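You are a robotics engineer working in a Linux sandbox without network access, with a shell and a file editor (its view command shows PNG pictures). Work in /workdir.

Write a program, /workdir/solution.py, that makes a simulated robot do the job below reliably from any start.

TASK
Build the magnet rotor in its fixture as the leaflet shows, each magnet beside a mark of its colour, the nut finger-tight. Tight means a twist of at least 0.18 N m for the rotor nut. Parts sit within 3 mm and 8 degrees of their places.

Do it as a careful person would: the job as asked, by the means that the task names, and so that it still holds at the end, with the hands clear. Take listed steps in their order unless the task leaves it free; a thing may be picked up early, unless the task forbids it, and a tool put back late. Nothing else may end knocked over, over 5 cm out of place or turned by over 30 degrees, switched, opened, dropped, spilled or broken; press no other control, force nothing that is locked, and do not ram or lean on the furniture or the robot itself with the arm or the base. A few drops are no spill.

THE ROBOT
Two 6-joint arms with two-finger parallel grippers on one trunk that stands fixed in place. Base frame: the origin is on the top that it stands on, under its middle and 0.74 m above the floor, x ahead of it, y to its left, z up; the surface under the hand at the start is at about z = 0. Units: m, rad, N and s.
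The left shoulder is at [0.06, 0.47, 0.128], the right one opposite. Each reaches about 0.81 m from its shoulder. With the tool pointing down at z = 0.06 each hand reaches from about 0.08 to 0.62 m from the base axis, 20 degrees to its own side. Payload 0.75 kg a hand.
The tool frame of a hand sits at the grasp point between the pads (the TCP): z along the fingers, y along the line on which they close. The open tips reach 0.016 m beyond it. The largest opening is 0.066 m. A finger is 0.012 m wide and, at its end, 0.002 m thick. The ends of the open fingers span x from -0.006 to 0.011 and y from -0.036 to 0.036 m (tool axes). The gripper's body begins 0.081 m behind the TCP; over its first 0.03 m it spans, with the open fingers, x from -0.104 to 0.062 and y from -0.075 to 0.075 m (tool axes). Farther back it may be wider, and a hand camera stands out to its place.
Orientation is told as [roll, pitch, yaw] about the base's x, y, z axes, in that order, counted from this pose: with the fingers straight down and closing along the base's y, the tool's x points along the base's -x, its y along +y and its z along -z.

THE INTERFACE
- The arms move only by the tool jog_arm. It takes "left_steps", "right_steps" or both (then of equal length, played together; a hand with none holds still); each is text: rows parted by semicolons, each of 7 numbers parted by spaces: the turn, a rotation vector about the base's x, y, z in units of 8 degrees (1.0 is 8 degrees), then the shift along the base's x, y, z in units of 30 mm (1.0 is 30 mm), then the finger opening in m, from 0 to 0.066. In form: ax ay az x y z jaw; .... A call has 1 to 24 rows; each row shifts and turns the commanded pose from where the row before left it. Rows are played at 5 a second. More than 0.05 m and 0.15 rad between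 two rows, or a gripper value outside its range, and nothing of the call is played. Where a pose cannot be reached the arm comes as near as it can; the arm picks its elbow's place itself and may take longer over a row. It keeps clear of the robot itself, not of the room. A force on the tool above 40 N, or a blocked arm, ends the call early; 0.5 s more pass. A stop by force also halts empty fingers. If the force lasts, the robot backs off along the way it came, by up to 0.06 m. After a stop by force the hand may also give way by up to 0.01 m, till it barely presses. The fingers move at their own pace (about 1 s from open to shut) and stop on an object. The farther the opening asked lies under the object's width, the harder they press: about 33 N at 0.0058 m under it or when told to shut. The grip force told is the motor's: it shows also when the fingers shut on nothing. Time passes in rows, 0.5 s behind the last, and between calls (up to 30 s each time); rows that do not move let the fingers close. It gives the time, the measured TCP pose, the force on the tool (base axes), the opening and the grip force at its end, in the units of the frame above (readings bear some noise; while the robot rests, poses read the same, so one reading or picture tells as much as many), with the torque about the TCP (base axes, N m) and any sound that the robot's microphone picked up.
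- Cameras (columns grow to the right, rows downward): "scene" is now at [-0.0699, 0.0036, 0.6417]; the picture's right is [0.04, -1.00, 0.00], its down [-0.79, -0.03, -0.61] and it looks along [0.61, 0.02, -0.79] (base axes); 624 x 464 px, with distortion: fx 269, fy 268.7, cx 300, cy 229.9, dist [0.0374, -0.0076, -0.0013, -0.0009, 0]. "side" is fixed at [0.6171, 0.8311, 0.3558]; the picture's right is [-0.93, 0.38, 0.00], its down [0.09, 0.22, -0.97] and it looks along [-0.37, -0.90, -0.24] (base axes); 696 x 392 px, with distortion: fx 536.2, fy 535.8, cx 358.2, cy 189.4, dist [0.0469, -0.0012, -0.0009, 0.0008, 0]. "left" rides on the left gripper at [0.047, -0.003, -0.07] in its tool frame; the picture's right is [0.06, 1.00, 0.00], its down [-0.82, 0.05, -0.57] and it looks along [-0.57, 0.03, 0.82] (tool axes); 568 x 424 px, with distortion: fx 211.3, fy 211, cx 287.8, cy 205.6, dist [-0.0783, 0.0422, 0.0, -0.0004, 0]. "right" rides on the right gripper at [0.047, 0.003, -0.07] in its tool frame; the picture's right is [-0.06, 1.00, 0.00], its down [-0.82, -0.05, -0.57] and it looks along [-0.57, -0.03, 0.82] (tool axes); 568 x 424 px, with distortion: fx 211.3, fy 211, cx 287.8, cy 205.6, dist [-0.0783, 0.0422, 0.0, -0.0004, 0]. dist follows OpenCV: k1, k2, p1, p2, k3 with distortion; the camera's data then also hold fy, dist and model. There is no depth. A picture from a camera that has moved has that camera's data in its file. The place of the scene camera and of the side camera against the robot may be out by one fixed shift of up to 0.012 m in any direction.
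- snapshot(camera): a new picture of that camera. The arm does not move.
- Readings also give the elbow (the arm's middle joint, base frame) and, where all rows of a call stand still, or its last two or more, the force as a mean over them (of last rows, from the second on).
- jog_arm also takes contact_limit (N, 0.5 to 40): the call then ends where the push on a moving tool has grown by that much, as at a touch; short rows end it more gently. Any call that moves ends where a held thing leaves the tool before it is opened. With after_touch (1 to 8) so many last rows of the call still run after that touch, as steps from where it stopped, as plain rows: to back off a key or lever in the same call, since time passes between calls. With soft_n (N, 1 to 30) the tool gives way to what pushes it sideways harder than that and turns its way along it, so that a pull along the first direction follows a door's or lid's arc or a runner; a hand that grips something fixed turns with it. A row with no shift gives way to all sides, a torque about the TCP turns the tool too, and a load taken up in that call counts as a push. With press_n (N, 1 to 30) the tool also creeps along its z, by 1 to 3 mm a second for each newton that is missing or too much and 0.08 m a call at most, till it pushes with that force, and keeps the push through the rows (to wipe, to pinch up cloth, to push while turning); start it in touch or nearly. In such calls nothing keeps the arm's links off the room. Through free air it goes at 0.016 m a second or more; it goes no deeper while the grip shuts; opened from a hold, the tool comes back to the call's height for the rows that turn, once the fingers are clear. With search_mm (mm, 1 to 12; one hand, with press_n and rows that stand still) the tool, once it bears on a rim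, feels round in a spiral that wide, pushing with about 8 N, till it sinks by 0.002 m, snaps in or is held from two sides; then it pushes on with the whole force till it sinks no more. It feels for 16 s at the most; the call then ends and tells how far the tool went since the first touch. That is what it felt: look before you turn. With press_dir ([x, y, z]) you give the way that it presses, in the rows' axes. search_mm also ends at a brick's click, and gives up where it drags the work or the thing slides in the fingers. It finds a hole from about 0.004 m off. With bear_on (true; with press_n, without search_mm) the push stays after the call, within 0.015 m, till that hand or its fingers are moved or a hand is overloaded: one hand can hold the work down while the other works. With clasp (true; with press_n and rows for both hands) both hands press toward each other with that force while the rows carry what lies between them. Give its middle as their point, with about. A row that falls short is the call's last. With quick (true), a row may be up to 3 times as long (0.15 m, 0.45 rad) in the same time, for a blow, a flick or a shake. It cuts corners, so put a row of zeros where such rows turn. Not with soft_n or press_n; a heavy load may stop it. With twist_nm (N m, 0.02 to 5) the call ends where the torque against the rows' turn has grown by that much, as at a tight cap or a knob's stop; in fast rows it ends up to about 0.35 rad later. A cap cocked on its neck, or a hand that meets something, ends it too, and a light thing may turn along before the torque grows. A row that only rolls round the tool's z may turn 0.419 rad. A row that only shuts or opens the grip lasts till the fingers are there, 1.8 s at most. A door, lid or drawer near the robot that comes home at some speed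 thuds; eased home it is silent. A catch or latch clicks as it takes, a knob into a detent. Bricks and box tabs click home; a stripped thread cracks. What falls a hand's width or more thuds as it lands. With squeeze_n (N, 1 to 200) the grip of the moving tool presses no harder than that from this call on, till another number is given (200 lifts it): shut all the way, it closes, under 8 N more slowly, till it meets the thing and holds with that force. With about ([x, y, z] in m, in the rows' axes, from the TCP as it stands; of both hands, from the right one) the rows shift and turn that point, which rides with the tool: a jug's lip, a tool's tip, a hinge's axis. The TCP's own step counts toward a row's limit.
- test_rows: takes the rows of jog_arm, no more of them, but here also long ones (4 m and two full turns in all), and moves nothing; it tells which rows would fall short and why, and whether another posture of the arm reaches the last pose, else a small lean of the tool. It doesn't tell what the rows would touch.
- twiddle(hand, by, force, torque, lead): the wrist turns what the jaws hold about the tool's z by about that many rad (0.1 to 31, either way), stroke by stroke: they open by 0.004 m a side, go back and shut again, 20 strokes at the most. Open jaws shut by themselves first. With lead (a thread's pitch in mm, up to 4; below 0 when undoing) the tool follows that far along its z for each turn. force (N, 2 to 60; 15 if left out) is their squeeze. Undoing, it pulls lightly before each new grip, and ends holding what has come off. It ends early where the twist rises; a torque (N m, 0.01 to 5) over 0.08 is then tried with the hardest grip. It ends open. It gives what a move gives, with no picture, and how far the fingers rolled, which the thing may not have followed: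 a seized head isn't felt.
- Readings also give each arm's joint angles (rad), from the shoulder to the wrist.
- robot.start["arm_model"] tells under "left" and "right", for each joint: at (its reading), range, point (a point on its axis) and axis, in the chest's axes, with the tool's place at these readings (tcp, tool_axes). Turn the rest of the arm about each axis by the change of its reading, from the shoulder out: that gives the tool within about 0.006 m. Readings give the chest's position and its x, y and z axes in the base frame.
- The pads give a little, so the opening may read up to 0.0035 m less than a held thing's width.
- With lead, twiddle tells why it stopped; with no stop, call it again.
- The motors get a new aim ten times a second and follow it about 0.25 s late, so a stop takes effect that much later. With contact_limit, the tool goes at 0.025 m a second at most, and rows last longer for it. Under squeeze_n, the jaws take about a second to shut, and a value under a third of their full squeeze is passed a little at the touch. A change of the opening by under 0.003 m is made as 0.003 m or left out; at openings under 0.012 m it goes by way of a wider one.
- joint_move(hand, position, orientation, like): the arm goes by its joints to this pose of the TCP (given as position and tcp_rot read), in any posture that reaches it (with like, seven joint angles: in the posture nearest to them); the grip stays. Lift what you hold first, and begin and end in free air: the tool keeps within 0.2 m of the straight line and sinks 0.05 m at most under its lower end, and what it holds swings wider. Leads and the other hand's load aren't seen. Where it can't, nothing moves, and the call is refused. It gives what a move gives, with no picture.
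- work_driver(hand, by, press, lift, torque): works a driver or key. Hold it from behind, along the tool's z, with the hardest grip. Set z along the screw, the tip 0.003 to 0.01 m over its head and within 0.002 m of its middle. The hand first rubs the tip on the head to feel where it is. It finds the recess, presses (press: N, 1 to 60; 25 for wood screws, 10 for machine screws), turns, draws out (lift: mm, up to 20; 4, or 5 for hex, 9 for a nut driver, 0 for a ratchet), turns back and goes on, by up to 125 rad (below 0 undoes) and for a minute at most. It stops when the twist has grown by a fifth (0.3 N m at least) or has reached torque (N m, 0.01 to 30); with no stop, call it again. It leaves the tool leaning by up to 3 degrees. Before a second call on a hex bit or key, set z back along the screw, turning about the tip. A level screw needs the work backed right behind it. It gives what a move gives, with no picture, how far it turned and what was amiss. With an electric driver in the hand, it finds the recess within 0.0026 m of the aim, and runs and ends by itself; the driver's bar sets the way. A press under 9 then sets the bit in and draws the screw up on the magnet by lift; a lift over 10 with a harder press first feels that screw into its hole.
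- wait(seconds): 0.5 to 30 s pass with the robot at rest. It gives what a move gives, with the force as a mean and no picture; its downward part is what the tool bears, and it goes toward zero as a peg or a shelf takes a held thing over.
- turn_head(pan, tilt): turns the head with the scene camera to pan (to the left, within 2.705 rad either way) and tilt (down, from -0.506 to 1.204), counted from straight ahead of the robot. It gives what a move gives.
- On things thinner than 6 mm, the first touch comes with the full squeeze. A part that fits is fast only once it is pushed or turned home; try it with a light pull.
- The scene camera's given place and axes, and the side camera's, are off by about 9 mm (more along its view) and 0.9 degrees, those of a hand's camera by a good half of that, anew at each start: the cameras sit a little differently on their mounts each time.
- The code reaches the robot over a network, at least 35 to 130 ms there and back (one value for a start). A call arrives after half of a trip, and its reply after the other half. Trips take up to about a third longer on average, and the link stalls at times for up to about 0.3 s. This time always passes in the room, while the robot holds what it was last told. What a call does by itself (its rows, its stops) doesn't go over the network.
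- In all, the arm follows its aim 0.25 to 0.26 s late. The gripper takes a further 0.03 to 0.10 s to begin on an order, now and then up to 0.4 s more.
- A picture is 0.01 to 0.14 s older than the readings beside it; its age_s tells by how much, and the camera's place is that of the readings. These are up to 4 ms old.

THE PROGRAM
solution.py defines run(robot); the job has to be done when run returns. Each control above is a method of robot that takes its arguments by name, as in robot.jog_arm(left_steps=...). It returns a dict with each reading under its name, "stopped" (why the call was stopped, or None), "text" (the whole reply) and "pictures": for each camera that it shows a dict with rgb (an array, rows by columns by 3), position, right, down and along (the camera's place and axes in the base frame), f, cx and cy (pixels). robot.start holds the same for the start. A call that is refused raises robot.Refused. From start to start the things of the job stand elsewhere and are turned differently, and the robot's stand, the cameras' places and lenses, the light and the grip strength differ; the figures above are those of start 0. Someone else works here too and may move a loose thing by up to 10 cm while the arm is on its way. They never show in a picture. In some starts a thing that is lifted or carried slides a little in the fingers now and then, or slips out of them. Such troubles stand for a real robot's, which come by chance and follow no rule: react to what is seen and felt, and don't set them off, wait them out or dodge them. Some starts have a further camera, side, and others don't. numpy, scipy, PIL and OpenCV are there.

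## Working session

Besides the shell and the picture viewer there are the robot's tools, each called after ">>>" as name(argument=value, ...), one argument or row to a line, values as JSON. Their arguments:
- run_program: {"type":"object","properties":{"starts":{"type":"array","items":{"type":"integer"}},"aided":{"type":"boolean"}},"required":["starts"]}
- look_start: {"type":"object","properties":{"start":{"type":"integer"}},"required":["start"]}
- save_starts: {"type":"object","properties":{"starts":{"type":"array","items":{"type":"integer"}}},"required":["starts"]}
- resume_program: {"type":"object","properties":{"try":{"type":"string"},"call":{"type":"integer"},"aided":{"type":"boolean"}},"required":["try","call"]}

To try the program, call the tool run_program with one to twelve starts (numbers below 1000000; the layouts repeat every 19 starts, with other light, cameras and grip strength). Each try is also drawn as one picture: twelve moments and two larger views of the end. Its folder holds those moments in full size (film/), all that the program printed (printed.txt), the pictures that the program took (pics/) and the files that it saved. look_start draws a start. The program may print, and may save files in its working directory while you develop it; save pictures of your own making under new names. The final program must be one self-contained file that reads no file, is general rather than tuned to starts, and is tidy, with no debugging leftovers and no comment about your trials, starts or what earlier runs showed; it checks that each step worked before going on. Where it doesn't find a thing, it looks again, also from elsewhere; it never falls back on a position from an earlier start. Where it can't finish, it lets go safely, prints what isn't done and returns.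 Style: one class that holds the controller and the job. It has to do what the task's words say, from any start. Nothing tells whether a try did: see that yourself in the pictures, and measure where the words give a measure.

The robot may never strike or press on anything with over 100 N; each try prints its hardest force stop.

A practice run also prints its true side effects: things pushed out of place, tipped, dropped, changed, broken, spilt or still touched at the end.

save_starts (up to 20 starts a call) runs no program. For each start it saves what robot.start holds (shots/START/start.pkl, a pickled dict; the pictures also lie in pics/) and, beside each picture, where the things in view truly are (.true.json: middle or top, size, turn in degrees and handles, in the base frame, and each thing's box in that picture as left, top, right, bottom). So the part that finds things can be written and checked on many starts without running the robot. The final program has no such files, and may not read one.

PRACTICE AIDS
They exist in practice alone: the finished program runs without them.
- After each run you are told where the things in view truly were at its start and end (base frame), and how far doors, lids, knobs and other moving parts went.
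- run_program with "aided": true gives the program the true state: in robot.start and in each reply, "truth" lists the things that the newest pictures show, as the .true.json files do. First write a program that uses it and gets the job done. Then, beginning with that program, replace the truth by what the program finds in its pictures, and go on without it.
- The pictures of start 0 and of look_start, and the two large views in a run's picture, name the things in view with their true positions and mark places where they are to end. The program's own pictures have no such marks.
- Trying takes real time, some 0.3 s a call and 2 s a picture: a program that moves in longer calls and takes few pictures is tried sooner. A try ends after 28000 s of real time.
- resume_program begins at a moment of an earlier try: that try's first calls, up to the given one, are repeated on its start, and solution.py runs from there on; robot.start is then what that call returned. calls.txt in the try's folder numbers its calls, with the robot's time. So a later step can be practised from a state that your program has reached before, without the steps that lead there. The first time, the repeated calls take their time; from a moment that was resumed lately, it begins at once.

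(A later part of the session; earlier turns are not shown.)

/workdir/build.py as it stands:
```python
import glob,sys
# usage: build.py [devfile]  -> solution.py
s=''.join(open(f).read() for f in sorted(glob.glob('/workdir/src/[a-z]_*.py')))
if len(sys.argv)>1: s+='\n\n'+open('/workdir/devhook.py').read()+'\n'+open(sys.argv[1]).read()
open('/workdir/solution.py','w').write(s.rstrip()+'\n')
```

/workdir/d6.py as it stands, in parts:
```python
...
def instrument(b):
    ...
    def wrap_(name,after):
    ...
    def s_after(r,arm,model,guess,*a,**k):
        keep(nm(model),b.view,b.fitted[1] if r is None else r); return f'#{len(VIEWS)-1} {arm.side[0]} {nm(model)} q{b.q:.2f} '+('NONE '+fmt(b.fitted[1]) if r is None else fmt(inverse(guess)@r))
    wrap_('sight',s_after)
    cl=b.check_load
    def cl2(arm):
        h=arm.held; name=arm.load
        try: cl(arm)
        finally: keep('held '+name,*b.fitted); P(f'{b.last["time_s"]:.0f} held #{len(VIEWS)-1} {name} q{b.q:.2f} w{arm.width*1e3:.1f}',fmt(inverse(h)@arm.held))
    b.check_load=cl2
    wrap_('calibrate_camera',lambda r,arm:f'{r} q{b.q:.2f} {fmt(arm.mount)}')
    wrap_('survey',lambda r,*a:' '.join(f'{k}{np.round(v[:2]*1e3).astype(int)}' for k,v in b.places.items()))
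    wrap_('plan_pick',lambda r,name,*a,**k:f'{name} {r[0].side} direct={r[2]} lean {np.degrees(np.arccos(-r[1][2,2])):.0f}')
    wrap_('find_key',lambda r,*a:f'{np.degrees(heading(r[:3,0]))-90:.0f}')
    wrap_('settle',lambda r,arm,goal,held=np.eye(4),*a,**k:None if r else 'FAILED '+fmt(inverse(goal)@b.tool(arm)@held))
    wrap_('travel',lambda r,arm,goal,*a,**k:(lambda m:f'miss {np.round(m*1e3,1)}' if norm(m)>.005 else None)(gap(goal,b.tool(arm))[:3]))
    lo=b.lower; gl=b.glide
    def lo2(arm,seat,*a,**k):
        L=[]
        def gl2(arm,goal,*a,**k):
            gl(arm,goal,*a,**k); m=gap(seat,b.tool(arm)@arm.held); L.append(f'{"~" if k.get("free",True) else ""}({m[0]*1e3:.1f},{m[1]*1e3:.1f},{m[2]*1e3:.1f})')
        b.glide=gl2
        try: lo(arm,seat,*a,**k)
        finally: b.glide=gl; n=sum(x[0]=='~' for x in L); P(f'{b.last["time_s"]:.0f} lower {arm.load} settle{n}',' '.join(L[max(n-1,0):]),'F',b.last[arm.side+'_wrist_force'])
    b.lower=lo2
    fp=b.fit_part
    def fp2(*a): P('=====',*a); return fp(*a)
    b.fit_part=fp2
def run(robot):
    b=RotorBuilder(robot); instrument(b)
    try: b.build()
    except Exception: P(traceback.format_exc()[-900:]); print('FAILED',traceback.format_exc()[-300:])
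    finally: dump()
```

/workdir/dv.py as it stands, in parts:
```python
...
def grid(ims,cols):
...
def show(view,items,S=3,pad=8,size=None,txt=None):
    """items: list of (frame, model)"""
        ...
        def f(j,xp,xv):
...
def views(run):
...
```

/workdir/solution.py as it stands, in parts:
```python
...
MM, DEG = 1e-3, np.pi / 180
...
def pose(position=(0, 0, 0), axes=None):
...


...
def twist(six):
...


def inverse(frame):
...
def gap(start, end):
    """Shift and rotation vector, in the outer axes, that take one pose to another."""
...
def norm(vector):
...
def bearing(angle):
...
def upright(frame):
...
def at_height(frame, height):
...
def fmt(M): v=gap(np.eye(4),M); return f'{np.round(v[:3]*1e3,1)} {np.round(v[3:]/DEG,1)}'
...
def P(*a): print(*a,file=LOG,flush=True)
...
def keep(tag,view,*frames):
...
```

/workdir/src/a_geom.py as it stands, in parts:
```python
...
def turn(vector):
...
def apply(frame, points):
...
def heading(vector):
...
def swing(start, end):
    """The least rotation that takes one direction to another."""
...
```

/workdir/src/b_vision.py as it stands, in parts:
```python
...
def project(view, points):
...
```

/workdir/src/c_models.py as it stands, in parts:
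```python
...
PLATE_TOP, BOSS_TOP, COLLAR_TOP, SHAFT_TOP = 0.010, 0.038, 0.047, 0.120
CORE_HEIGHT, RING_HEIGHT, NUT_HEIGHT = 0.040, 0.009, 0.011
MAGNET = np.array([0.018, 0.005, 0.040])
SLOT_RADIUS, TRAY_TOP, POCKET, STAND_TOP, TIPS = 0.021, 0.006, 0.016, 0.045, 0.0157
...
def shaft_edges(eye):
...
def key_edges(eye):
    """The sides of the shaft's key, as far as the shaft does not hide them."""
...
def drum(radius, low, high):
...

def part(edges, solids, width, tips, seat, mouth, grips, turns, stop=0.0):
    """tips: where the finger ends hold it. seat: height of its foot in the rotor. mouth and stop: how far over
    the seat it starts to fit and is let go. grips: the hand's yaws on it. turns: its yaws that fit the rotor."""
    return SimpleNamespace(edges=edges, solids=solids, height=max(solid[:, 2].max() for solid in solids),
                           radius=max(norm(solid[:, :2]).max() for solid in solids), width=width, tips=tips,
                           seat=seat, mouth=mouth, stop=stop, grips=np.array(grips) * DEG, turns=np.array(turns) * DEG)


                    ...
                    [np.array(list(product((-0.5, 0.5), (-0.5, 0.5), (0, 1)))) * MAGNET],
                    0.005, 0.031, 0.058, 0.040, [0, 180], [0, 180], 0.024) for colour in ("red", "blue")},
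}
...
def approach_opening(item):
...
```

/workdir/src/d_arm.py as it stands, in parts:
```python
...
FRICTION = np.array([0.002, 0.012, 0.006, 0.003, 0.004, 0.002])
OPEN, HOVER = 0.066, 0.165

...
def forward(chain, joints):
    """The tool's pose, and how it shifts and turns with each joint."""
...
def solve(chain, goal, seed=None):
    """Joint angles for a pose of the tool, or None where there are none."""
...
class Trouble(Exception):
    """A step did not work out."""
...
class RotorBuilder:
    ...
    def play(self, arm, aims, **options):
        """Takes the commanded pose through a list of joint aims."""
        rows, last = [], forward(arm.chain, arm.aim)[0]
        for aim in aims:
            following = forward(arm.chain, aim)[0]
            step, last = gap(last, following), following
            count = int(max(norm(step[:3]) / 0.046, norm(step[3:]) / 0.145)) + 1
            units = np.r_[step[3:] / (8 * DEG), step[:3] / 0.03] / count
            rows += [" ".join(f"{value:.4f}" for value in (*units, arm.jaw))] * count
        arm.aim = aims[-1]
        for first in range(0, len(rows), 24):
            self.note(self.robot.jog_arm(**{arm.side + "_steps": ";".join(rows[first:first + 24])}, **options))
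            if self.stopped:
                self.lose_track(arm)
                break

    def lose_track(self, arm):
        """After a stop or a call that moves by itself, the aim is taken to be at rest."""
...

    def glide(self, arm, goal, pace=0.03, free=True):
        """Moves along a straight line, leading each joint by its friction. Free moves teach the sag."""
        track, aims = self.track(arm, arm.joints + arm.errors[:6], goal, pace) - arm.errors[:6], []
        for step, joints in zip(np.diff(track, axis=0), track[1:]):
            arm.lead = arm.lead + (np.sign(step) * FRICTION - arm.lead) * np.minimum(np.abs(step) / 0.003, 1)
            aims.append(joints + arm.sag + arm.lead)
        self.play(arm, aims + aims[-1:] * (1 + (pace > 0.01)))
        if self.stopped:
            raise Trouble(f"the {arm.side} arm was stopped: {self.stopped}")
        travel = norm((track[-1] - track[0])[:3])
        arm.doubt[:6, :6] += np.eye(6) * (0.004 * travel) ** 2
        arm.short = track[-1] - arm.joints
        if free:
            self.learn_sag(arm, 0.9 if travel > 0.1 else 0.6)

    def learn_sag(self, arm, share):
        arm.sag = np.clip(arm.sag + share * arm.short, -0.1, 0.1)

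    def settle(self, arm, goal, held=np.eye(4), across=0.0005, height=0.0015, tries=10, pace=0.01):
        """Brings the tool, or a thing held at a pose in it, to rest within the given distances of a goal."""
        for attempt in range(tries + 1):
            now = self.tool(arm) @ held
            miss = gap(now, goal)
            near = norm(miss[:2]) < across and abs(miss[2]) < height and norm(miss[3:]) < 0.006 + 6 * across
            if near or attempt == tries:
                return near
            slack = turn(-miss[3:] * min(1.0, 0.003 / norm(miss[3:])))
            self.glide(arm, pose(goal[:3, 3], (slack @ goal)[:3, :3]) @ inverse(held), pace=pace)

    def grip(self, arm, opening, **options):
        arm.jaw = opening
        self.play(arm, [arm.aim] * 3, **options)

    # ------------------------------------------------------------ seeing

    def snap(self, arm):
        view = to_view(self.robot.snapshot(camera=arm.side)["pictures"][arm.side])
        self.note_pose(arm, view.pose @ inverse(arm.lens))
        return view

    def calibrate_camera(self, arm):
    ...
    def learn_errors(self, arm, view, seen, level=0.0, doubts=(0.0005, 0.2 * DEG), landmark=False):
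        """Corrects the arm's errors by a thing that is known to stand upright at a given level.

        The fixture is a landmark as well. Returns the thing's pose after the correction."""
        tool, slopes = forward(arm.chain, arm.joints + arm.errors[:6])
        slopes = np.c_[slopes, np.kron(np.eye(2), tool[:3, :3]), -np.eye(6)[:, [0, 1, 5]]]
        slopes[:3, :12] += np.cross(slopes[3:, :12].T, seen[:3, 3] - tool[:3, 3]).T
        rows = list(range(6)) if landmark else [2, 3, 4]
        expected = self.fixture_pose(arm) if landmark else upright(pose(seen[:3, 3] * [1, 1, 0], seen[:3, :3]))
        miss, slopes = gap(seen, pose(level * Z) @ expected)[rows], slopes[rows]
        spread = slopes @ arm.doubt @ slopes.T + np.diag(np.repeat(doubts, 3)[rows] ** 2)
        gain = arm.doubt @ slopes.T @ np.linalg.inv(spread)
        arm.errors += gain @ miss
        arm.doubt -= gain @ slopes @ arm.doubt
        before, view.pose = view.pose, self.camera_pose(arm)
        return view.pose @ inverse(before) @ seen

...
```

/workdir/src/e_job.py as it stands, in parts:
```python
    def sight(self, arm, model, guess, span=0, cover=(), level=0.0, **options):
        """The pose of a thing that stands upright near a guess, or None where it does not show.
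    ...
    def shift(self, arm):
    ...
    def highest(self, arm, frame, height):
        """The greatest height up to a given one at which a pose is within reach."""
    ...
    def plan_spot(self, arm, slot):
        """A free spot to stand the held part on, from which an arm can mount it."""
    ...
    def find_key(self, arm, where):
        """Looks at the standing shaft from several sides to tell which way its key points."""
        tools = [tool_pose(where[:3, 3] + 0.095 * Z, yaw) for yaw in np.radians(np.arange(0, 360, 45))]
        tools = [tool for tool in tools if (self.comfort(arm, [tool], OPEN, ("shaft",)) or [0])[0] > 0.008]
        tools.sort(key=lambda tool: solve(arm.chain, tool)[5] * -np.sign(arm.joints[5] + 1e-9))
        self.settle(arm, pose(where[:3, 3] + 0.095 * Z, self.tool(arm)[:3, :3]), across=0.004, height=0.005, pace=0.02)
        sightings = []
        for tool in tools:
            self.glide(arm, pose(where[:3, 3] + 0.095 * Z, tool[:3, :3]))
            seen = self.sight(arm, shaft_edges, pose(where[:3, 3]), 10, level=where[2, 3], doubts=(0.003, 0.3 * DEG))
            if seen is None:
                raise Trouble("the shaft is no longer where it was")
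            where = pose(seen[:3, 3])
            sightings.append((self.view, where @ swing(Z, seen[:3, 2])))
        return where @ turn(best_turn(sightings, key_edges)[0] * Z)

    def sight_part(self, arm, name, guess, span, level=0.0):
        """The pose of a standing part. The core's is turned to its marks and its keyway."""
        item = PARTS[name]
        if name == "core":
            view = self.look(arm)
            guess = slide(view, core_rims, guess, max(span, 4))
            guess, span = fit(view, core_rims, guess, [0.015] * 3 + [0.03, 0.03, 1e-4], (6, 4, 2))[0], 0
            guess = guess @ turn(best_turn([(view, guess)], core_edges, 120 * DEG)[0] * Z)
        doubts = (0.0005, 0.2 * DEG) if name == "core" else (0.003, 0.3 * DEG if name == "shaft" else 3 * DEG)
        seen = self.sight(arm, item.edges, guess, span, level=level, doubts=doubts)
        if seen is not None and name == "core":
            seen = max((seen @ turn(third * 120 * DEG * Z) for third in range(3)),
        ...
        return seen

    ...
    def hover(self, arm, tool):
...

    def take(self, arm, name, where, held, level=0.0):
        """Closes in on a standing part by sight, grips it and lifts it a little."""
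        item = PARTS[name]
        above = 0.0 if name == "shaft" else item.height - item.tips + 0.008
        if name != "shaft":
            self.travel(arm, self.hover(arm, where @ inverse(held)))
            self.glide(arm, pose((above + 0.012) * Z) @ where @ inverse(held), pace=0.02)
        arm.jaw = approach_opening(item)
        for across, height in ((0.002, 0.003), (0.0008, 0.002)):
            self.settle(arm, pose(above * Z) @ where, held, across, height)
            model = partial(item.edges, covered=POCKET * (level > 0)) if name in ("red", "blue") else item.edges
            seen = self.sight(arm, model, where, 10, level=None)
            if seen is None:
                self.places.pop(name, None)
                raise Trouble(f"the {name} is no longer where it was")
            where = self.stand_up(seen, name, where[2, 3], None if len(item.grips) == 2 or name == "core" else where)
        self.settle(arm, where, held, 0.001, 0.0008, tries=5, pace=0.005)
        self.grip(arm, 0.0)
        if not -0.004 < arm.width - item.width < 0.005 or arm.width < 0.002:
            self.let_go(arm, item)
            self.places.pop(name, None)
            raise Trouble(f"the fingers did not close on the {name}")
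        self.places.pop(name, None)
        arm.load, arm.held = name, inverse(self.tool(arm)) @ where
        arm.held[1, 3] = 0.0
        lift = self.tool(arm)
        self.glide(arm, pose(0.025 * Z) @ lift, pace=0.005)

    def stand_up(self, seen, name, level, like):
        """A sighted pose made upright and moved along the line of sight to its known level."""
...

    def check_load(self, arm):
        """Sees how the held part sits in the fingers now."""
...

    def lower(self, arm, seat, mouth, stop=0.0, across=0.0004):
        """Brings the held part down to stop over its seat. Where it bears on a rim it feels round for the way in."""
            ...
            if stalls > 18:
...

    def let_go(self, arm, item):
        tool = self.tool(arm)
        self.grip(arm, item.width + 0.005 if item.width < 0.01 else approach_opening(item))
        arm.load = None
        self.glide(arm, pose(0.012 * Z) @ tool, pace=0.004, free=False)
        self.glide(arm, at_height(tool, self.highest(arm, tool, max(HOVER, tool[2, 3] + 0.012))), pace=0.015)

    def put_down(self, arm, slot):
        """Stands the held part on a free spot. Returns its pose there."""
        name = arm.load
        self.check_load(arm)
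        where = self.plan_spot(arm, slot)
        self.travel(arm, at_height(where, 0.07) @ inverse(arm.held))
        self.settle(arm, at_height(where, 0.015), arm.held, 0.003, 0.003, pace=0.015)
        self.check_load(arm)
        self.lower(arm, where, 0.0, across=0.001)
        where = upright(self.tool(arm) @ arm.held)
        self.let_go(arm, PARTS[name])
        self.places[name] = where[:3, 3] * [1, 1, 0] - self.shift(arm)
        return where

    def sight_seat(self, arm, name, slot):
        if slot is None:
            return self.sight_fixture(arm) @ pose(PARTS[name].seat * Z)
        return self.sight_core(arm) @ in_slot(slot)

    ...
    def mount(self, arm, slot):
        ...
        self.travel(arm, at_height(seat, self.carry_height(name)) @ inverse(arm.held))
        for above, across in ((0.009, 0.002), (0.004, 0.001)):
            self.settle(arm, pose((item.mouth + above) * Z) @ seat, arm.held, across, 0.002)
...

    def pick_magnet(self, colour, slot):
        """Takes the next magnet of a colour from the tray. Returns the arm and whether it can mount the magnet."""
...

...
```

View /workdir/v/a.png

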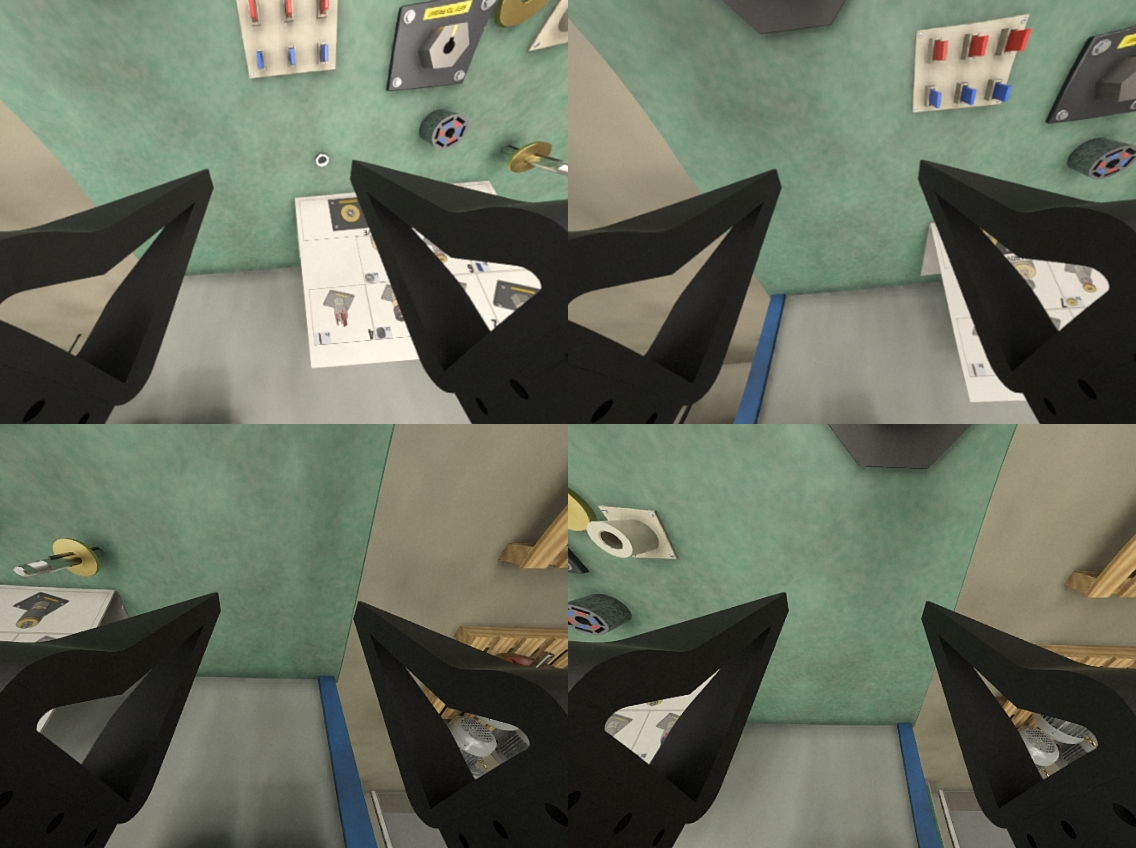

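```bash
cd /workdir
python - <<'E'
import re
p='src/d_arm.py'; s=open(p).read()
a=s.index('    def glide('); b=s.index('    def grip(')
s=s[:a]+'''    def glide(self, arm, goal, pace=0.03, free=True):
        """Moves along a straight line, leading each joint by its friction. Free moves teach the sag."""
        track, aims = self.track(arm, arm.joints + arm.errors[:6], goal, pace) - arm.errors[:6], []
        for step, joints in zip(np.diff(track, axis=0), track[1:]):
            arm.lead = arm.lead + (np.sign(step) * FRICTION - arm.lead) * np.minimum(np.abs(step) / 0.003, 1)
            aims.append(joints + arm.sag + arm.lead)
        self.play(arm, aims + aims[-1:] * (1 + (pace > 0.01)))
        travel = norm((track[-1] - track[0])[:3])
        arm.doubt[:6, :6] += np.eye(6) * (0.006 * norm(track[-1] - track[0])) ** 2
        if free:
            arm.sag = np.clip(arm.sag + (0.9 if travel > 0.1 else 0.6) * (track[-1] - arm.joints), -0.1, 0.1)

    def settle(self, arm, goal, held, within=0.002, pace=0.01):
        """Brings a thing at some pose in the hand to rest near a goal."""
        for _ in range(4):
            miss = gap(self.tool(arm) @ held, goal)
            if norm(miss[:3] * [1, 1, 0.6]) < within and norm(miss[3:]) < 8 * within:
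                return
            self.glide(arm, goal @ inverse(held), pace)

    def nudge(self, arm, held, *moves):
        """Takes the aim through small shifts and turns of a thing at some pose in the hand."""
        aim = forward(arm.chain, arm.aim)[0]
        pivot = pose((aim @ held)[:3, 3])
        aims = [solve(arm.chain, pivot @ twist(move) @ inverse(pivot) @ aim, arm.aim) for move in moves]
        if any(joints is None for joints in aims):
            raise Trouble(f"the {arm.side} arm is at the end of its reach")
        self.play(arm, aims + aims[-1:])

    def sink(self, arm, seat, held, end=0.0, step=0.0018, gain=0.5, wiggles=0):
        """Comes down over a seat in short steps, correcting the way after each, and presses only lightly.

        Where it sticks short of the height end, it wiggles. Returns how far the thing is from the seat."""
        miss, owed, wiggled = gap(self.tool(arm) @ held, seat), 0.0, 0
        while -miss[2] > end + 0.0005:
            down = 0.0
            if owed < 0.0045:
                down = min(step, 0.006 - owed, 0.0008 - miss[2] - end)
                self.nudge(arm, held, np.r_[gain * miss[:2], -down, 0, 0, gain * miss[5] * (abs(miss[5]) > 0.008)])
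            elif wiggled < wiggles and -miss[2] > end + 0.0045:
                wiggled += 1
                size = min(0.001 + 0.0005 * wiggled, 0.003)
                rounds = [size * np.r_[bearing(angle), 0, 0, 35 * np.sin(angle / 2)] for angle in np.arange(1, 16) * np.pi / 4]
                self.nudge(arm, held, *(np.r_[gain * miss[:2], 0, 0, 0, 0] + move for move in rounds + [0]))
            else:
                break
            before, miss = miss, gap(self.tool(arm) @ held, seat)
            sunk = miss[2] - before[2]
            owed = max(owed + down - sunk, 0.0) * (0.6 if sunk > 0.0008 else 1.0)
        return -miss[:3]

'''+s[b:]
s=s.replace('''            if self.stopped:
                self.lose_track(arm)
                break
''','''            if self.stopped:
                self.lose_track(arm)
                raise Trouble(f"the {arm.side} arm was stopped: {self.stopped}")
''')
s=s.replace('''        spread = slopes @ arm.doubt @ slopes.T + np.diag(np.repeat(doubts, 3)[rows] ** 2)
        gain = arm.doubt @ slopes.T @ np.linalg.inv(spread)
''','''        noise = np.diag(np.repeat(doubts, 3)[rows] ** 2)
        self.surprise = miss @ np.linalg.solve(slopes @ arm.doubt @ slopes.T + noise, miss)
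        if self.surprise > 4 * len(rows):
            arm.doubt[:6, :6] += np.diag(PLAY ** 2)
        gain = arm.doubt @ slopes.T @ np.linalg.inv(slopes @ arm.doubt @ slopes.T + noise)
''')
s=s.replace('OPEN, HOVER','PLAY = np.array([0.2, 0.3, 0.3, 1.5, 1.5, 1.0]) * DEG\nOPEN, HOVER')
open(p,'w').write(s)

p='src/e_job.py'; s=open(p).read()
s=s.replace('''self.settle(arm, pose(where[:3, 3] + 0.095 * Z, self.tool(arm)[:3, :3]), across=0.004, height=0.005, pace=0.02)''','''self.settle(arm, pose(where[:3, 3] + 0.095 * Z, self.tool(arm)[:3, :3]), np.eye(4), 0.004, 0.02)''')
s=s.replace('''        doubts = (0.0005, 0.2 * DEG) if name == "core" else (0.003, 0.3 * DEG if name == "shaft" else 3 * DEG)
        seen = self.sight(arm, item.edges, guess, span, level=level, doubts=doubts)''','''        seen = self.sight(arm, item.edges, guess, span, level=level, doubts=item.doubts)''')
s=s.replace('level=where[2, 3], doubts=(0.003, 0.3 * DEG))','level=where[2, 3], doubts=PARTS["shaft"].doubts)')
a=s.index('    def take(self'); b=s.index('    def stand_up(')
s=s[:a]+'''    def take(self, arm, name, where, held, level=0.0):
        """Closes in on a standing part by sight, grips it and lifts it a little."""
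        item = PARTS[name]
        above = 0.004 if name == "shaft" else item.height - item.tips + 0.006
        if name != "shaft":
            self.travel(arm, self.hover(arm, where @ inverse(held)))
        self.settle(arm, pose((above + 0.01) * Z) @ where, held, pace=0.02)
        arm.jaw = approach_opening(item)
        model = partial(item.edges, covered=POCKET * (level > 0)) if name in COLOURS else item.edges
        for last in (False, True):
            seen = self.sight(arm, model, where, 10, level=None if name in COLOURS else level, doubts=item.doubts)
            if seen is None:
                self.places.pop(name, None)
                raise Trouble(f"the {name} is no longer where it was")
            where = self.stand_up(seen, name, level, None if name in COLOURS or name == "core" else where)
            if not last:
                self.glide(arm, pose(above * Z) @ where @ inverse(held), pace=0.003)
        self.places.pop(name, None)
        self.sink(arm, where, held, 0.008, 0.004)
        if self.sink(arm, where, held)[2] < 0.004:
            self.grip(arm, 0.0)
        if not -0.004 < arm.width - item.width < 0.005 or arm.width < 0.002:
            self.let_go(arm, item)
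            raise Trouble(f"the fingers did not close on the {name}")
        arm.load, arm.held = name, inverse(self.tool(arm)) @ where
        arm.held[1, 3] = 0.0
        self.glide(arm, pose(0.025 * Z) @ self.tool(arm), pace=0.005)

'''+s[b:]
a=s.index('    def lower(self'); b=s.index('    def sight_seat(')
s=s[:a]+'''    def let_go(self, arm, item):
        tool = self.tool(arm)
        self.nudge(arm, np.eye(4), [0, 0, 0.005, 0, 0, 0])
        self.grip(arm, item.width + 0.005 if item.width < 0.01 else approach_opening(item))
        arm.load = None
        self.glide(arm, pose(0.012 * Z) @ tool, pace=0.004, free=False)
        self.glide(arm, at_height(tool, self.highest(arm, tool, max(HOVER, tool[2, 3] + 0.012))), pace=0.015)

    def put_down(self, arm, slot):
        """Stands the held part on a free spot. Returns its pose there."""
        name = arm.load
        self.check_load(arm)
        where = self.plan_spot(arm, slot)
        self.travel(arm, at_height(where, 0.07) @ inverse(arm.held))
        self.settle(arm, at_height(where, 0.02), arm.held, 0.003, 0.015)
        self.check_load(arm)
        self.glide(arm, at_height(where, 0.009) @ inverse(arm.held), pace=0.003)
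        self.sink(arm, where, arm.held, -0.01, gain=0.2)
        where = at_height(upright(self.tool(arm) @ arm.held), 0.0)
        self.let_go(arm, PARTS[name])
        self.places[name] = where[:3, 3] - self.shift(arm)
        return where

'''+s[b:]
a=s.index('        for above, across in ((0.009'); b=s.index('    def pick_magnet(')
s=s[:a]+'''        for attempt in range(8):
            self.settle(arm, pose((item.mouth + 0.013) * Z) @ seat, arm.held)
            for last in (False, True):
                self.check_load(arm)
                seat = self.sight_seat(arm, name, slot) @ way_round
                if not last:
                    self.glide(arm, pose((item.mouth + 0.008) * Z) @ seat @ inverse(arm.held), pace=0.003)
            miss = self.sink(arm, seat, arm.held, item.mouth + 0.002)
            if norm(miss[:2]) > item.aim * (1 + 0.15 * attempt):
                continue
            miss = self.sink(arm, seat, arm.held, max(item.mouth - 0.006, item.stop), wiggles=3)
            if miss[2] < item.mouth - 0.004:
                miss = self.sink(arm, seat, arm.held, item.stop, 0.004, 0.2, wiggles=6)
            if miss[2] < item.stop + 0.0045:
                return
            self.glide(arm, pose((item.mouth + 0.013 - miss[2]) * Z) @ self.tool(arm), pace=0.005, free=False)
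        raise Trouble(f"the {name} does not go in")

'''+s[b:]
s=s.replace('in ("red", "blue")','in COLOURS')
open(p,'w').write(s)

p='src/c_models.py'; s=open(p).read()
a=s.index('def part('); b=s.index('STEPS =')
s=s[:a]+'''def part(edges, solids, grips, turns, **sizes):
    """grips: the hand's yaws on it. turns: its yaws that fit the rotor. tips: where the finger ends hold it.
    seat: height of its foot in the rotor. mouth and stop: how far over the seat it starts to fit and is let go.
    aim: how closely it must meet the mouth. doubts: how well a picture tells its height and tilt."""
    return SimpleNamespace(edges=edges, solids=solids, height=max(solid[:, 2].max() for solid in solids),
                           radius=max(norm(solid[:, :2]).max() for solid in solids),
                           grips=np.array(grips) * DEG, turns=np.array(turns) * DEG, **sizes)


COLOURS = ("red", "blue")
ALL_ROUND = range(0, 360, 20)
PARTS = {
    "shaft": part(shaft_edges, [drum(0.028, 0.041, 0.048), drum(0.011, 0, SHAFT_TOP)],
                  [0, 20, -20, 40, -40, 180, 160, -160, 140, -140], [0], width=0.016, tips=0.070,
                  seat=0.010, mouth=0.028, stop=-0.002, aim=0.0006, doubts=(0.003, 0.3 * DEG)),
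    "core": part(core_edges, [drum(0.029, 0, CORE_HEIGHT)], ALL_ROUND, [0], width=0.058, tips=0.020,
                 seat=0.058, mouth=0.072, stop=-0.002, aim=0.0015, doubts=(0.0005, 0.2 * DEG)),
    "ring": part(ring_edges, [drum(0.028, 0, RING_HEIGHT)], ALL_ROUND, ALL_ROUND, width=0.056, tips=0.002,
                 seat=0.098, mouth=0.032, stop=-0.002, aim=0.0015, doubts=(0.003, 1.5 * DEG)),
    "nut": part(nut_edges, [drum(0.014, 0, NUT_HEIGHT)], ALL_ROUND, ALL_ROUND, width=0.024, tips=0.003,
                seat=0.107, mouth=0.023, stop=0.008, aim=0.001, doubts=(0.005, 4 * DEG)),
    **{colour: part(partial(magnet_edges, colour=colour),
                    [np.array(list(product((-0.5, 0.5), (-0.5, 0.5), (0, 1)))) * MAGNET], [0, 180], [0, 180],
                    width=0.005, tips=0.031, seat=0.058, mouth=0.040, stop=0.024, aim=0.0006,
                    doubts=(0.01, 4 * DEG)) for colour in COLOURS},
}
'''+s[b:]
open(p,'w').write(s)

p='d6.py'; s=open(p).read()
a=s.index("    wrap_('settle'"); b=s.index("    fp=b.fit_part")
s=s[:a]+'''    wrap_('travel',lambda r,arm,goal,*a,**k:(lambda m:f'miss {np.round(m*1e3,1)}' if norm(m)>.005 else None)(gap(goal,b.tool(arm))[:3]))
    lo=b.sink; gl=b.nudge
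    def lo2(arm,seat,held,*a,**k):
        def at(): m=gap(seat,b.tool(arm)@held); return f'({m[0]*1e3:.1f},{m[1]*1e3:.1f},{m[2]*1e3:.1f})'
        L=[at()]
        def gl2(arm,held,*mv):
            gl(arm,held,*mv); L.append('~'*(len(mv)>1)+at())
        b.nudge=gl2
        try: return lo(arm,seat,held,*a,**k)
        finally: b.nudge=gl; P(f'{b.last["time_s"]:.0f} sink {arm.load}',' '.join(L),'F',b.last[arm.side+'_wrist_force'])
    b.sink=lo2
    le=b.learn_errors
    def le2(arm,*a,**k):
        e=arm.errors.copy(); r=le(arm,*a,**k)
        if b.surprise>12: P(f'   surprise {b.surprise:.0f}',np.round((arm.errors-e)[:6]/DEG,1),'now',np.round(arm.errors[:6]/DEG,1))
        return r
    b.learn_errors=le2
'''+s[b:]
s=s.replace("keep(nm(model),b.view,b.fitted[1] if r is None else r)","keep(nm(model),b.view,b.fitted[1] if r is None else r,arm.joints.copy(),b.tool(arm))")
s=s.replace("f'{r} q{b.q:.2f} {fmt(arm.mount)}'","f'{r} {fmt(arm.mount)}'")
open(p,'w').write(s)
E
python build.py d6.py && python -c "import ast;ast.parse(open('solution.py').read())"
```

```text
(no output)
```

>>> run_program(
  starts=[11,13],
  aided=true,
)

```text
start 11: the program ran to its end; ended at 127 s after 96 calls; force stops 0; side effects: pm shaft is still touched; picture: runs/017_start11/film.png
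truly, at the start (base frame, m): collared shaft middle [0.436, 0.146, 0.06], turned -105.0 degrees; rotor core middle [0.376, -0.007, 0.02], turned 120.0 degrees; red magnet middle [0.199, -0.216, 0.026], turned -90.0 degrees; blue magnet middle [0.251, -0.216, 0.026], turned -90.0 degrees; red magnet middle [0.199, -0.26, 0.026], turned -90.0 degrees; blue magnet middle [0.251, -0.26, 0.026], turned -90.0 degrees; red magnet middle [0.199, -0.304, 0.026], turned -90.0 degrees; blue magnet middle [0.251, -0.304, 0.026], turned -90.0 degrees; balance ring middle [0.222, 0.046, 0.005], turned 9.0 degrees; rotor nut middle [0.418, -0.216, 0.006], turned 137.0 degrees; leaflet middle [0.598, -0.065, 0.133], turned -91.0 degrees
truly, at the end (base frame, m): collared shaft middle [0.258, -0.049, 0.111], turned -96.0 degrees; rotor core middle [0.376, -0.007, 0.02], turned 120.0 degrees; red magnet middle [0.199, -0.216, 0.026], turned -90.0 degrees; blue magnet middle [0.251, -0.216, 0.026], turned -90.0 degrees; red magnet middle [0.199, -0.26, 0.026], turned -90.0 degrees; blue magnet middle [0.251, -0.26, 0.026], turned -90.0 degrees; red magnet middle [0.199, -0.304, 0.026], turned -90.0 degrees; blue magnet middle [0.251, -0.304, 0.026], turned -90.0 degrees; balance ring middle [0.222, 0.046, 0.005], turned 9.0 degrees; rotor nut middle [0.418, -0.216, 0.006], turned 137.0 degrees; leaflet middle [0.598, -0.065, 0.133], turned -91.0 degrees
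FAILED     self.check_load(arm)
    ~~~~~~~~~~~~~~~^^^^^
  File "solution.py", line 1331, in cl2
    try: cl(arm)
         ~~^^^^^
  File "solution.py", line 1165, in check_load
    raise Trouble(f"the {name} does not sit well in the fingers")
<run_path>.Trouble: the shaft does not sit well in the fingers

start 13: the program ran to its end; ended at 142 s after 160 calls; force stops 0; side effects: pm shaft is still touched; picture: runs/017_start13/film.png
truly, at the start (base frame, m): collared shaft middle [0.124, -0.077, 0.06], turned 140.0 degrees; rotor core middle [0.16, 0.09, 0.02], turned 34.0 degrees; red magnet middle [0.149, -0.166, 0.026], turned -90.0 degrees; blue magnet middle [0.201, -0.166, 0.026], turned -90.0 degrees; red magnet middle [0.149, -0.21, 0.026], turned -90.0 degrees; blue magnet middle [0.201, -0.21, 0.026], turned -90.0 degrees; red magnet middle [0.149, -0.254, 0.026], turned -90.0 degrees; blue magnet middle [0.201, -0.254, 0.026], turned -90.0 degrees; balance ring middle [0.251, 0.236, 0.005], turned -158.0 degrees; rotor nut middle [0.25, -0.12, 0.006], turned 9.0 degrees; leaflet middle [0.5, -0.051, 0.133], turned -83.0 degrees
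truly, at the end (base frame, m): collared shaft middle [0.209, 0.001, 0.109], turned 122.0 degrees; rotor core middle [0.16, 0.09, 0.02], turned 34.0 degrees; red magnet middle [0.149, -0.166, 0.026], turned -90.0 degrees; blue magnet middle [0.201, -0.166, 0.026], turned -90.0 degrees; red magnet middle [0.149, -0.21, 0.026], turned -90.0 degrees; blue magnet middle [0.201, -0.21, 0.026], turned -90.0 degrees; red magnet middle [0.149, -0.254, 0.026], turned -90.0 degrees; blue magnet middle [0.201, -0.254, 0.026], turned -90.0 degrees; balance ring middle [0.251, 0.236, 0.005], turned -158.0 degrees; rotor nut middle [0.25, -0.12, 0.006], turned 9.0 degrees; leaflet middle [0.5, -0.051, 0.133], turned -83.0 degrees
FAILED =',*a); return fp(*a)
                                       ~~^^^^
  File "solution.py", line 1268, in fit_part
    self.mount(arm, slot)
    ~~~~~~~~~~^^^^^^^^^^^
  File "solution.py", line 1234, in mount
    raise Trouble(f"the {name} does not go in")
<run_path>.Trouble: the shaft does not go in
```

```bash
cd /workdir && for s in 11 13; do grep -v '^  File\|^    ' runs/017_start$s/log.txt | cut -c1-300 | head -48; done
```

```text
2 calibrate_camera True [-0.1  3.6 -2.3] [-0.3  0.1  0.3]
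5 calibrate_camera True [ 5.2  0.2 -3.6] [-0.   0.1 -0.4]
8 survey fixture[278 -38] tray[ 242 -248] shaft[458 168] core[396  12] ring[236  64] nut[ 442 -202] stand[266 146]
===== shaft None
8 plan_pick shaft left direct=True lean 0
16 sight #0 l fixture_edges q1.00 [-18.6 -11.6   0.1] [-0.  -0.   1.2]
20 sight #1 l fixture_edges q1.00 [-0.1  0.8 -0. ] [-0.   0.  -0.1]
26 sight #2 l shaft_edges q0.77 [-5.1 -8.4 -1.4] [-0.1 -0.  -0. ]
31 sight #3 l shaft_edges q0.85 [-0.1  0.3  0.4] [ 0.  0. -0.]
33 sight #4 l shaft_edges q0.85 [0.  0.3 0.1] [-0.1  0.  -0.1]
36 sight #5 l shaft_edges q0.85 [ 1.2 -0.1 -0.2] [-0.  0. -0.]
38 sight #6 l shaft_edges q0.83 [ 0.1 -0.3  0.4] [0. 0. 0.]
41 sight #7 l shaft_edges q0.85 [-0.  -0.8 -0.2] [-0. -0. -0.]
43 sight #8 l shaft_edges q0.90 [ 0.1 -0.2  0.4] [-0.  0. -0.]
46 sight #9 l shaft_edges q0.83 [-0.6 -0.2 -0.1] [ 0. -0.  0.]
46 find_key -108
46 plan_pick shaft left direct=True lean 0
53 sight #10 l shaft_edges q0.80 [-0.1  1.1  0.4] [ 0. -0.  0.]
54 sight #11 l shaft_edges q0.83 [ 0.2 -0.1  0. ] [ 0. -0.  0.]
54 sink None (1.2,-0.4,5.0) F [1.2, -0.4, 3.6]
58 sink None (1.2,-0.4,5.0) (0.7,-0.1,2.9) (0.0,0.5,0.8) (0.5,0.2,-0.4) F [1.2, -1.5, 3.8]
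61 held #12 shaft q0.86 w15.3 [ 0.6 -0.7  0.2] [-0.5 -0.3 -0. ]
71 held #13 shaft q0.78 w15.3 [0.1 0.2 0.2] [ 0.  -0.1 -0. ]
71 sight #14 l fixture_edges q0.99 [ 0.1 -0.4  0. ] [0.1 0.  0.1]
72 held #15 shaft q0.87 w15.3 [ 0.  0. -0.] [ 0.  0. -0.]
72 sight #16 l fixture_edges q0.99 [ 0.1  0.3 -0.2] [-0.1  0.2 -0.1]
77 sink shaft (0.6,-1.7,37.3) (0.1,0.0,35.7) (-0.1,0.1,33.1) (0.1,0.1,31.4) (-0.1,0.3,29.9) F [10.4, -28.0, 0.8]
82 sink shaft (-0.1,0.3,29.9) (-0.4,0.5,28.4) (-0.1,-0.3,27.3) (-0.2,0.2,25.4) (0.1,-0.2,25.6) (0.1,-0.0,22.0) F [9.9, -27.8, -1.2]
109 sink shaft (0.1,-0.0,22.0) (0.2,-0.1,21.2) (0.6,-0.5,21.1) ~(0.9,-1.1,24.7) ~(0.7,-0.8,27.8) ~(0.5,-1.6,26.9) ~(0.0,-2.8,26.6) ~(-0.3,-1.2,26.5) ~(0.4,-0.8,26.4) F [7.8, -20.9, 6.7]
112 held #17 shaft q0.55 w15.3 [ 3.7 -1.   1.2] [-0.7 -2.8  0. ]
112 sight #18 l fixture_edges q0.99 [ 0.  -0.1 -0.2] [-0.  0. -0.]
114 held #19 shaft q0.61 w15.3 [ 0.8 -0.5 -0.4] [-0.1 -0.2  0. ]
114 sight #20 l fixture_edges q1.00 [0.  0.2 0. ] [-0. -0. -0.]
116 sink shaft (1.6,0.6,35.0) (1.7,-0.6,34.8) (1.7,0.1,29.9) F [4.0, -8.8, 1.9]
118 held #21 shaft q0.63 w15.3 [ 0.   0.1 -0.3] [0.1 0.1 0. ]
118 sight #22 l fixture_edges q1.00 [-0.1  0.2 -0. ] [-0.  -0.1  0. ]
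119 held #23 shaft q0.59 w15.3 [ 0.6 -0.1  0.2] [-0.1 -0.4  0. ]
119 sight #24 l fixture_edges q0.98 [-0.5  0.1 -0.2] [-0.1  0.1  0.1]
120 sink shaft (0.9,-1.0,36.5) (0.4,0.4,29.6) F [10.1, -25.9, 0.5]
125 sink shaft (0.4,0.4,29.6) (0.1,0.3,25.7) (-0.7,0.2,25.2) (-0.5,0.1,25.3) (-0.4,0.0,25.2) F [10.0, -24.6, 3.1]
126 held #25 shaft q0.54 w15.3 [0. 0. 0.] [0. 0. 0.]
Traceback (most recent call last):
<run_path>.Trouble: the shaft does not sit well in the fingers

2 calibrate_camera True [-1.8 -2.4  8.5] [ 0.4  0.2 -0.1]
4 calibrate_camera True [ 3.1 -5.  -4. ] [-0.2 -0.1 -0. ]
7 survey fixture[208   0] tray[ 170 -208] shaft[120 -76] core[154  90] ring[246 236] nut[ 244 -116] stand[192 168]
===== shaft None
7 plan_pick shaft right direct=True lean 0
15 sight #0 r fixture_edges q0.99 [-10.3   4.4   0.5] [ 0.  -0.  -1.1]
19 sight #1 r fixture_edges q0.99 [-0.3 -0.6 -0. ] [ 0.  0. -0.]
23 sight #2 r shaft_edges q0.83 [ 2.9 -2.  -1.1] [ 0.1 -0.1 -0. ]
27 sight #3 r shaft_edges q0.86 [ 0.8 -0.3  0.2] [-0.  0.  0.]
30 sight #4 r shaft_edges q0.75 [-0.1  0.5  0.5] [-0.1 -0.  -0. ]
32 sight #5 r shaft_edges q0.80 [ 0.2  0.5 -0.1] [-0. -0. -0.]
32 find_key -72
32 plan_pick shaft right direct=True lean 0
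34 sight #6 r shaft_edges q0.79 [ 0.1  0.2 -0.1] [0.1 0.1 0. ]
36 sight #7 r shaft_edges q0.70 [-0.4 -0.3  0.6] [0. 0. 0.]
36 sink None (-0.2,0.9,2.9) F [0.2, 1.5, 4.5]
38 sink None (-0.2,0.9,2.9) (-0.4,1.1,1.2) (-0.6,-0.3,-0.9) F [-0.3, 2.6, 4.3]
41 held #8 shaft q0.80 w15.5 [0.4 0.3 0. ] [ 0.2 -0.1 -0. ]
48 held #9 shaft q0.80 w15.5 [ 0.1 -0.1  0.3] [-0.1 -0.2 -0. ]
48 sight #10 r fixture_edges q0.96 [-0.   0.1  0. ] [ 0. -0.  0.]
49 held #11 shaft q0.77 w15.5 [0.1 0.1 0. ] [ 0.  -0.1  0. ]
49 sight #12 r fixture_edges q0.96 [-0.2 -0.1  0.1] [ 0.1 -0.1 -0. ]
53 sink shaft (0.1,1.4,36.2) (-0.6,-0.1,33.8) (-0.3,0.4,33.3) (-0.1,0.8,33.1) (-0.8,-0.5,29.7) F [4.8, 17.0, -1.1]
56 held #13 shaft q0.77 w15.5 [-0.1 -0.  -0.1] [-0.   0.1 -0. ]
56 sight #14 r fixture_edges q0.98 [ 0.  -0.4  0.1] [ 0.2  0.1 -0.1]
57 held #15 shaft q0.76 w15.5 [ 0.   0.1 -0.1] [ 0.1  0.  -0. ]
57 sight #16 r fixture_edges q0.96 [0.  0.1 0. ] [-0.2  0.   0.2]
63 sink shaft (-0.5,1.8,39.9) (-0.4,0.1,36.9) (0.0,0.5,36.6) (0.1,0.2,33.9) (0.7,0.0,32.4) (0.7,0.7,31.3) (0.3,-0.5,28.4) F [1.3, 4.5, 1.1]
68 sink shaft (0.3,-0.5,28.4) (0.4,-0.3,27.2) (0.6,-0.2,25.5) (0.7,0.1,24.6) (0.6,0.6,24.6) (0.4,1.3,24.3) (0.3,1.4,24.2) F [2.1, 8.6, 12.5]
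71 held #17 shaft q0.83 w15.5 [ 0.6 -1.1  0.2] [-0.8 -0.5 -0. ]
71 sight #18 r fixture_edges q0.95 [-0.   0.1  0.1] [-0.1 -0.   0.1]
72 held #19 shaft q0.77 w15.5 [ 0.1  0.2 -0. ] [ 0.1 -0.1 -0. ]
72 sight #20 r fixture_edges q0.97 [ 0.4 -0.1 -0. ] [-0.1  0.1  0.2]
78 sink shaft (-0.9,1.3,36.9) (-1.0,1.0,35.3) (-0.7,0.8,33.4) (-0.4,0.4,31.7) (0.1,0.6,31.6) (-0.2,-1.1,27.4) F [2.7, 9.8, 0.2]
81 held #21 shaft q0.74 w15.5 [-0.   0.1  0. ] [ 0.1 -0.   0. ]
81 sight #22 r fixture_edges q0.98 [ 0.1 -0.   0.1] [0.  0.1 0. ]
82 held #23 shaft q0.79 w15.5 [0.1 0.1 0. ] [ 0.  -0.1  0. ]
82 sight #24 r fixture_edges q0.98 [ 0.1  0.2 -0.2] [-0.   0.   0.1]
85 sink shaft (1.2,2.7,38.5) (0.4,0.4,33.8) (0.2,-0.7,31.8) (0.2,-0.3,30.3) F [1.9, 6.3, 1.2]
91 sink shaft (0.2,-0.3,30.3) (0.2,-0.8,28.1) (0.3,-0.4,27.9) (0.3,0.7,27.2) (0.3,-0.3,25.1) (0.3,0.0,25.1) (0.3,0.3,25.0) F [3.1, 8.0, 11.6]
94 held #25 shaft q0.70 w15.5 [-0.7  0.3  0.1] [0.4 0.  0. ]
94 sight #26 r fixture_edges q0.98 [-0.1 -0.1  0.2] [ 0.1  0.1 -0. ]
96 held #27 shaft q0.74 w15.5 [ 1.3  0.5 -0.2] [ 0.2 -0.5 -0. ]
96 sight #28 r fixture_edges q0.97 [0.3 0.  0.1] [-0.3  0.   0.1]
98 sink shaft (1.7,1.8,35.6) (0.9,0.5,32.5) (0.6,0.5,30.3) F [1.4, 3.6, 2.0]
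103 sink shaft (0.6,0.5,30.3) (0.3,0.8,29.0) (-0.5,0.0,25.3) (-0.2,0.0,25.1) (0.0,0.3,24.6) (0.1,0.5,24.5) F [2.5, 8.5, 8.7]
104 held #29 shaft q0.71 w15.5 [-0.9  0.1  0.2] [0.1 0.1 0. ]
104 sight #30 r fixture_edges q0.98 [-0.1  0.  -0. ] [ 0.  0. -0.]
```

```bash
cd /workdir && cat > t6.py <<'E'
from dv import *
V=views('017_start13'); ims=[]
for i in (2,3,4,5,6,7,8,9):
    tag,v,fr=V[i]; f=pose(fr[0][:3,3])@swing(Z,fr[0][:3,2])
    if i>=8: f=fr[0]@turn((140+72)*DEG*Z)
    else: f=f@turn((140+90)*DEG*Z)
    eye=apply(inverse(f),v.pose[:3,3])
    c=project(v,apply(f,[0,0,.075])).astype(int); im=show(v,[(f,lambda e:np.vstack([key_edges(e),shaft_edges(e)[:2]]))],S=3,pad=None)
    ims.append(im[max(c[1]-80,0)*3:(c[1]+80)*3,(c[0]-60)*3:(c[0]+60)*3].copy()); cv2.putText(ims[-1],f'{i} az {np.degrees(heading(-eye)):.0f}',(2,14),0,.5,(255,255,255))
cv2.imwrite('v/a.png',grid(ims,4))
E
python t6.py
```

```text
(no output)
```

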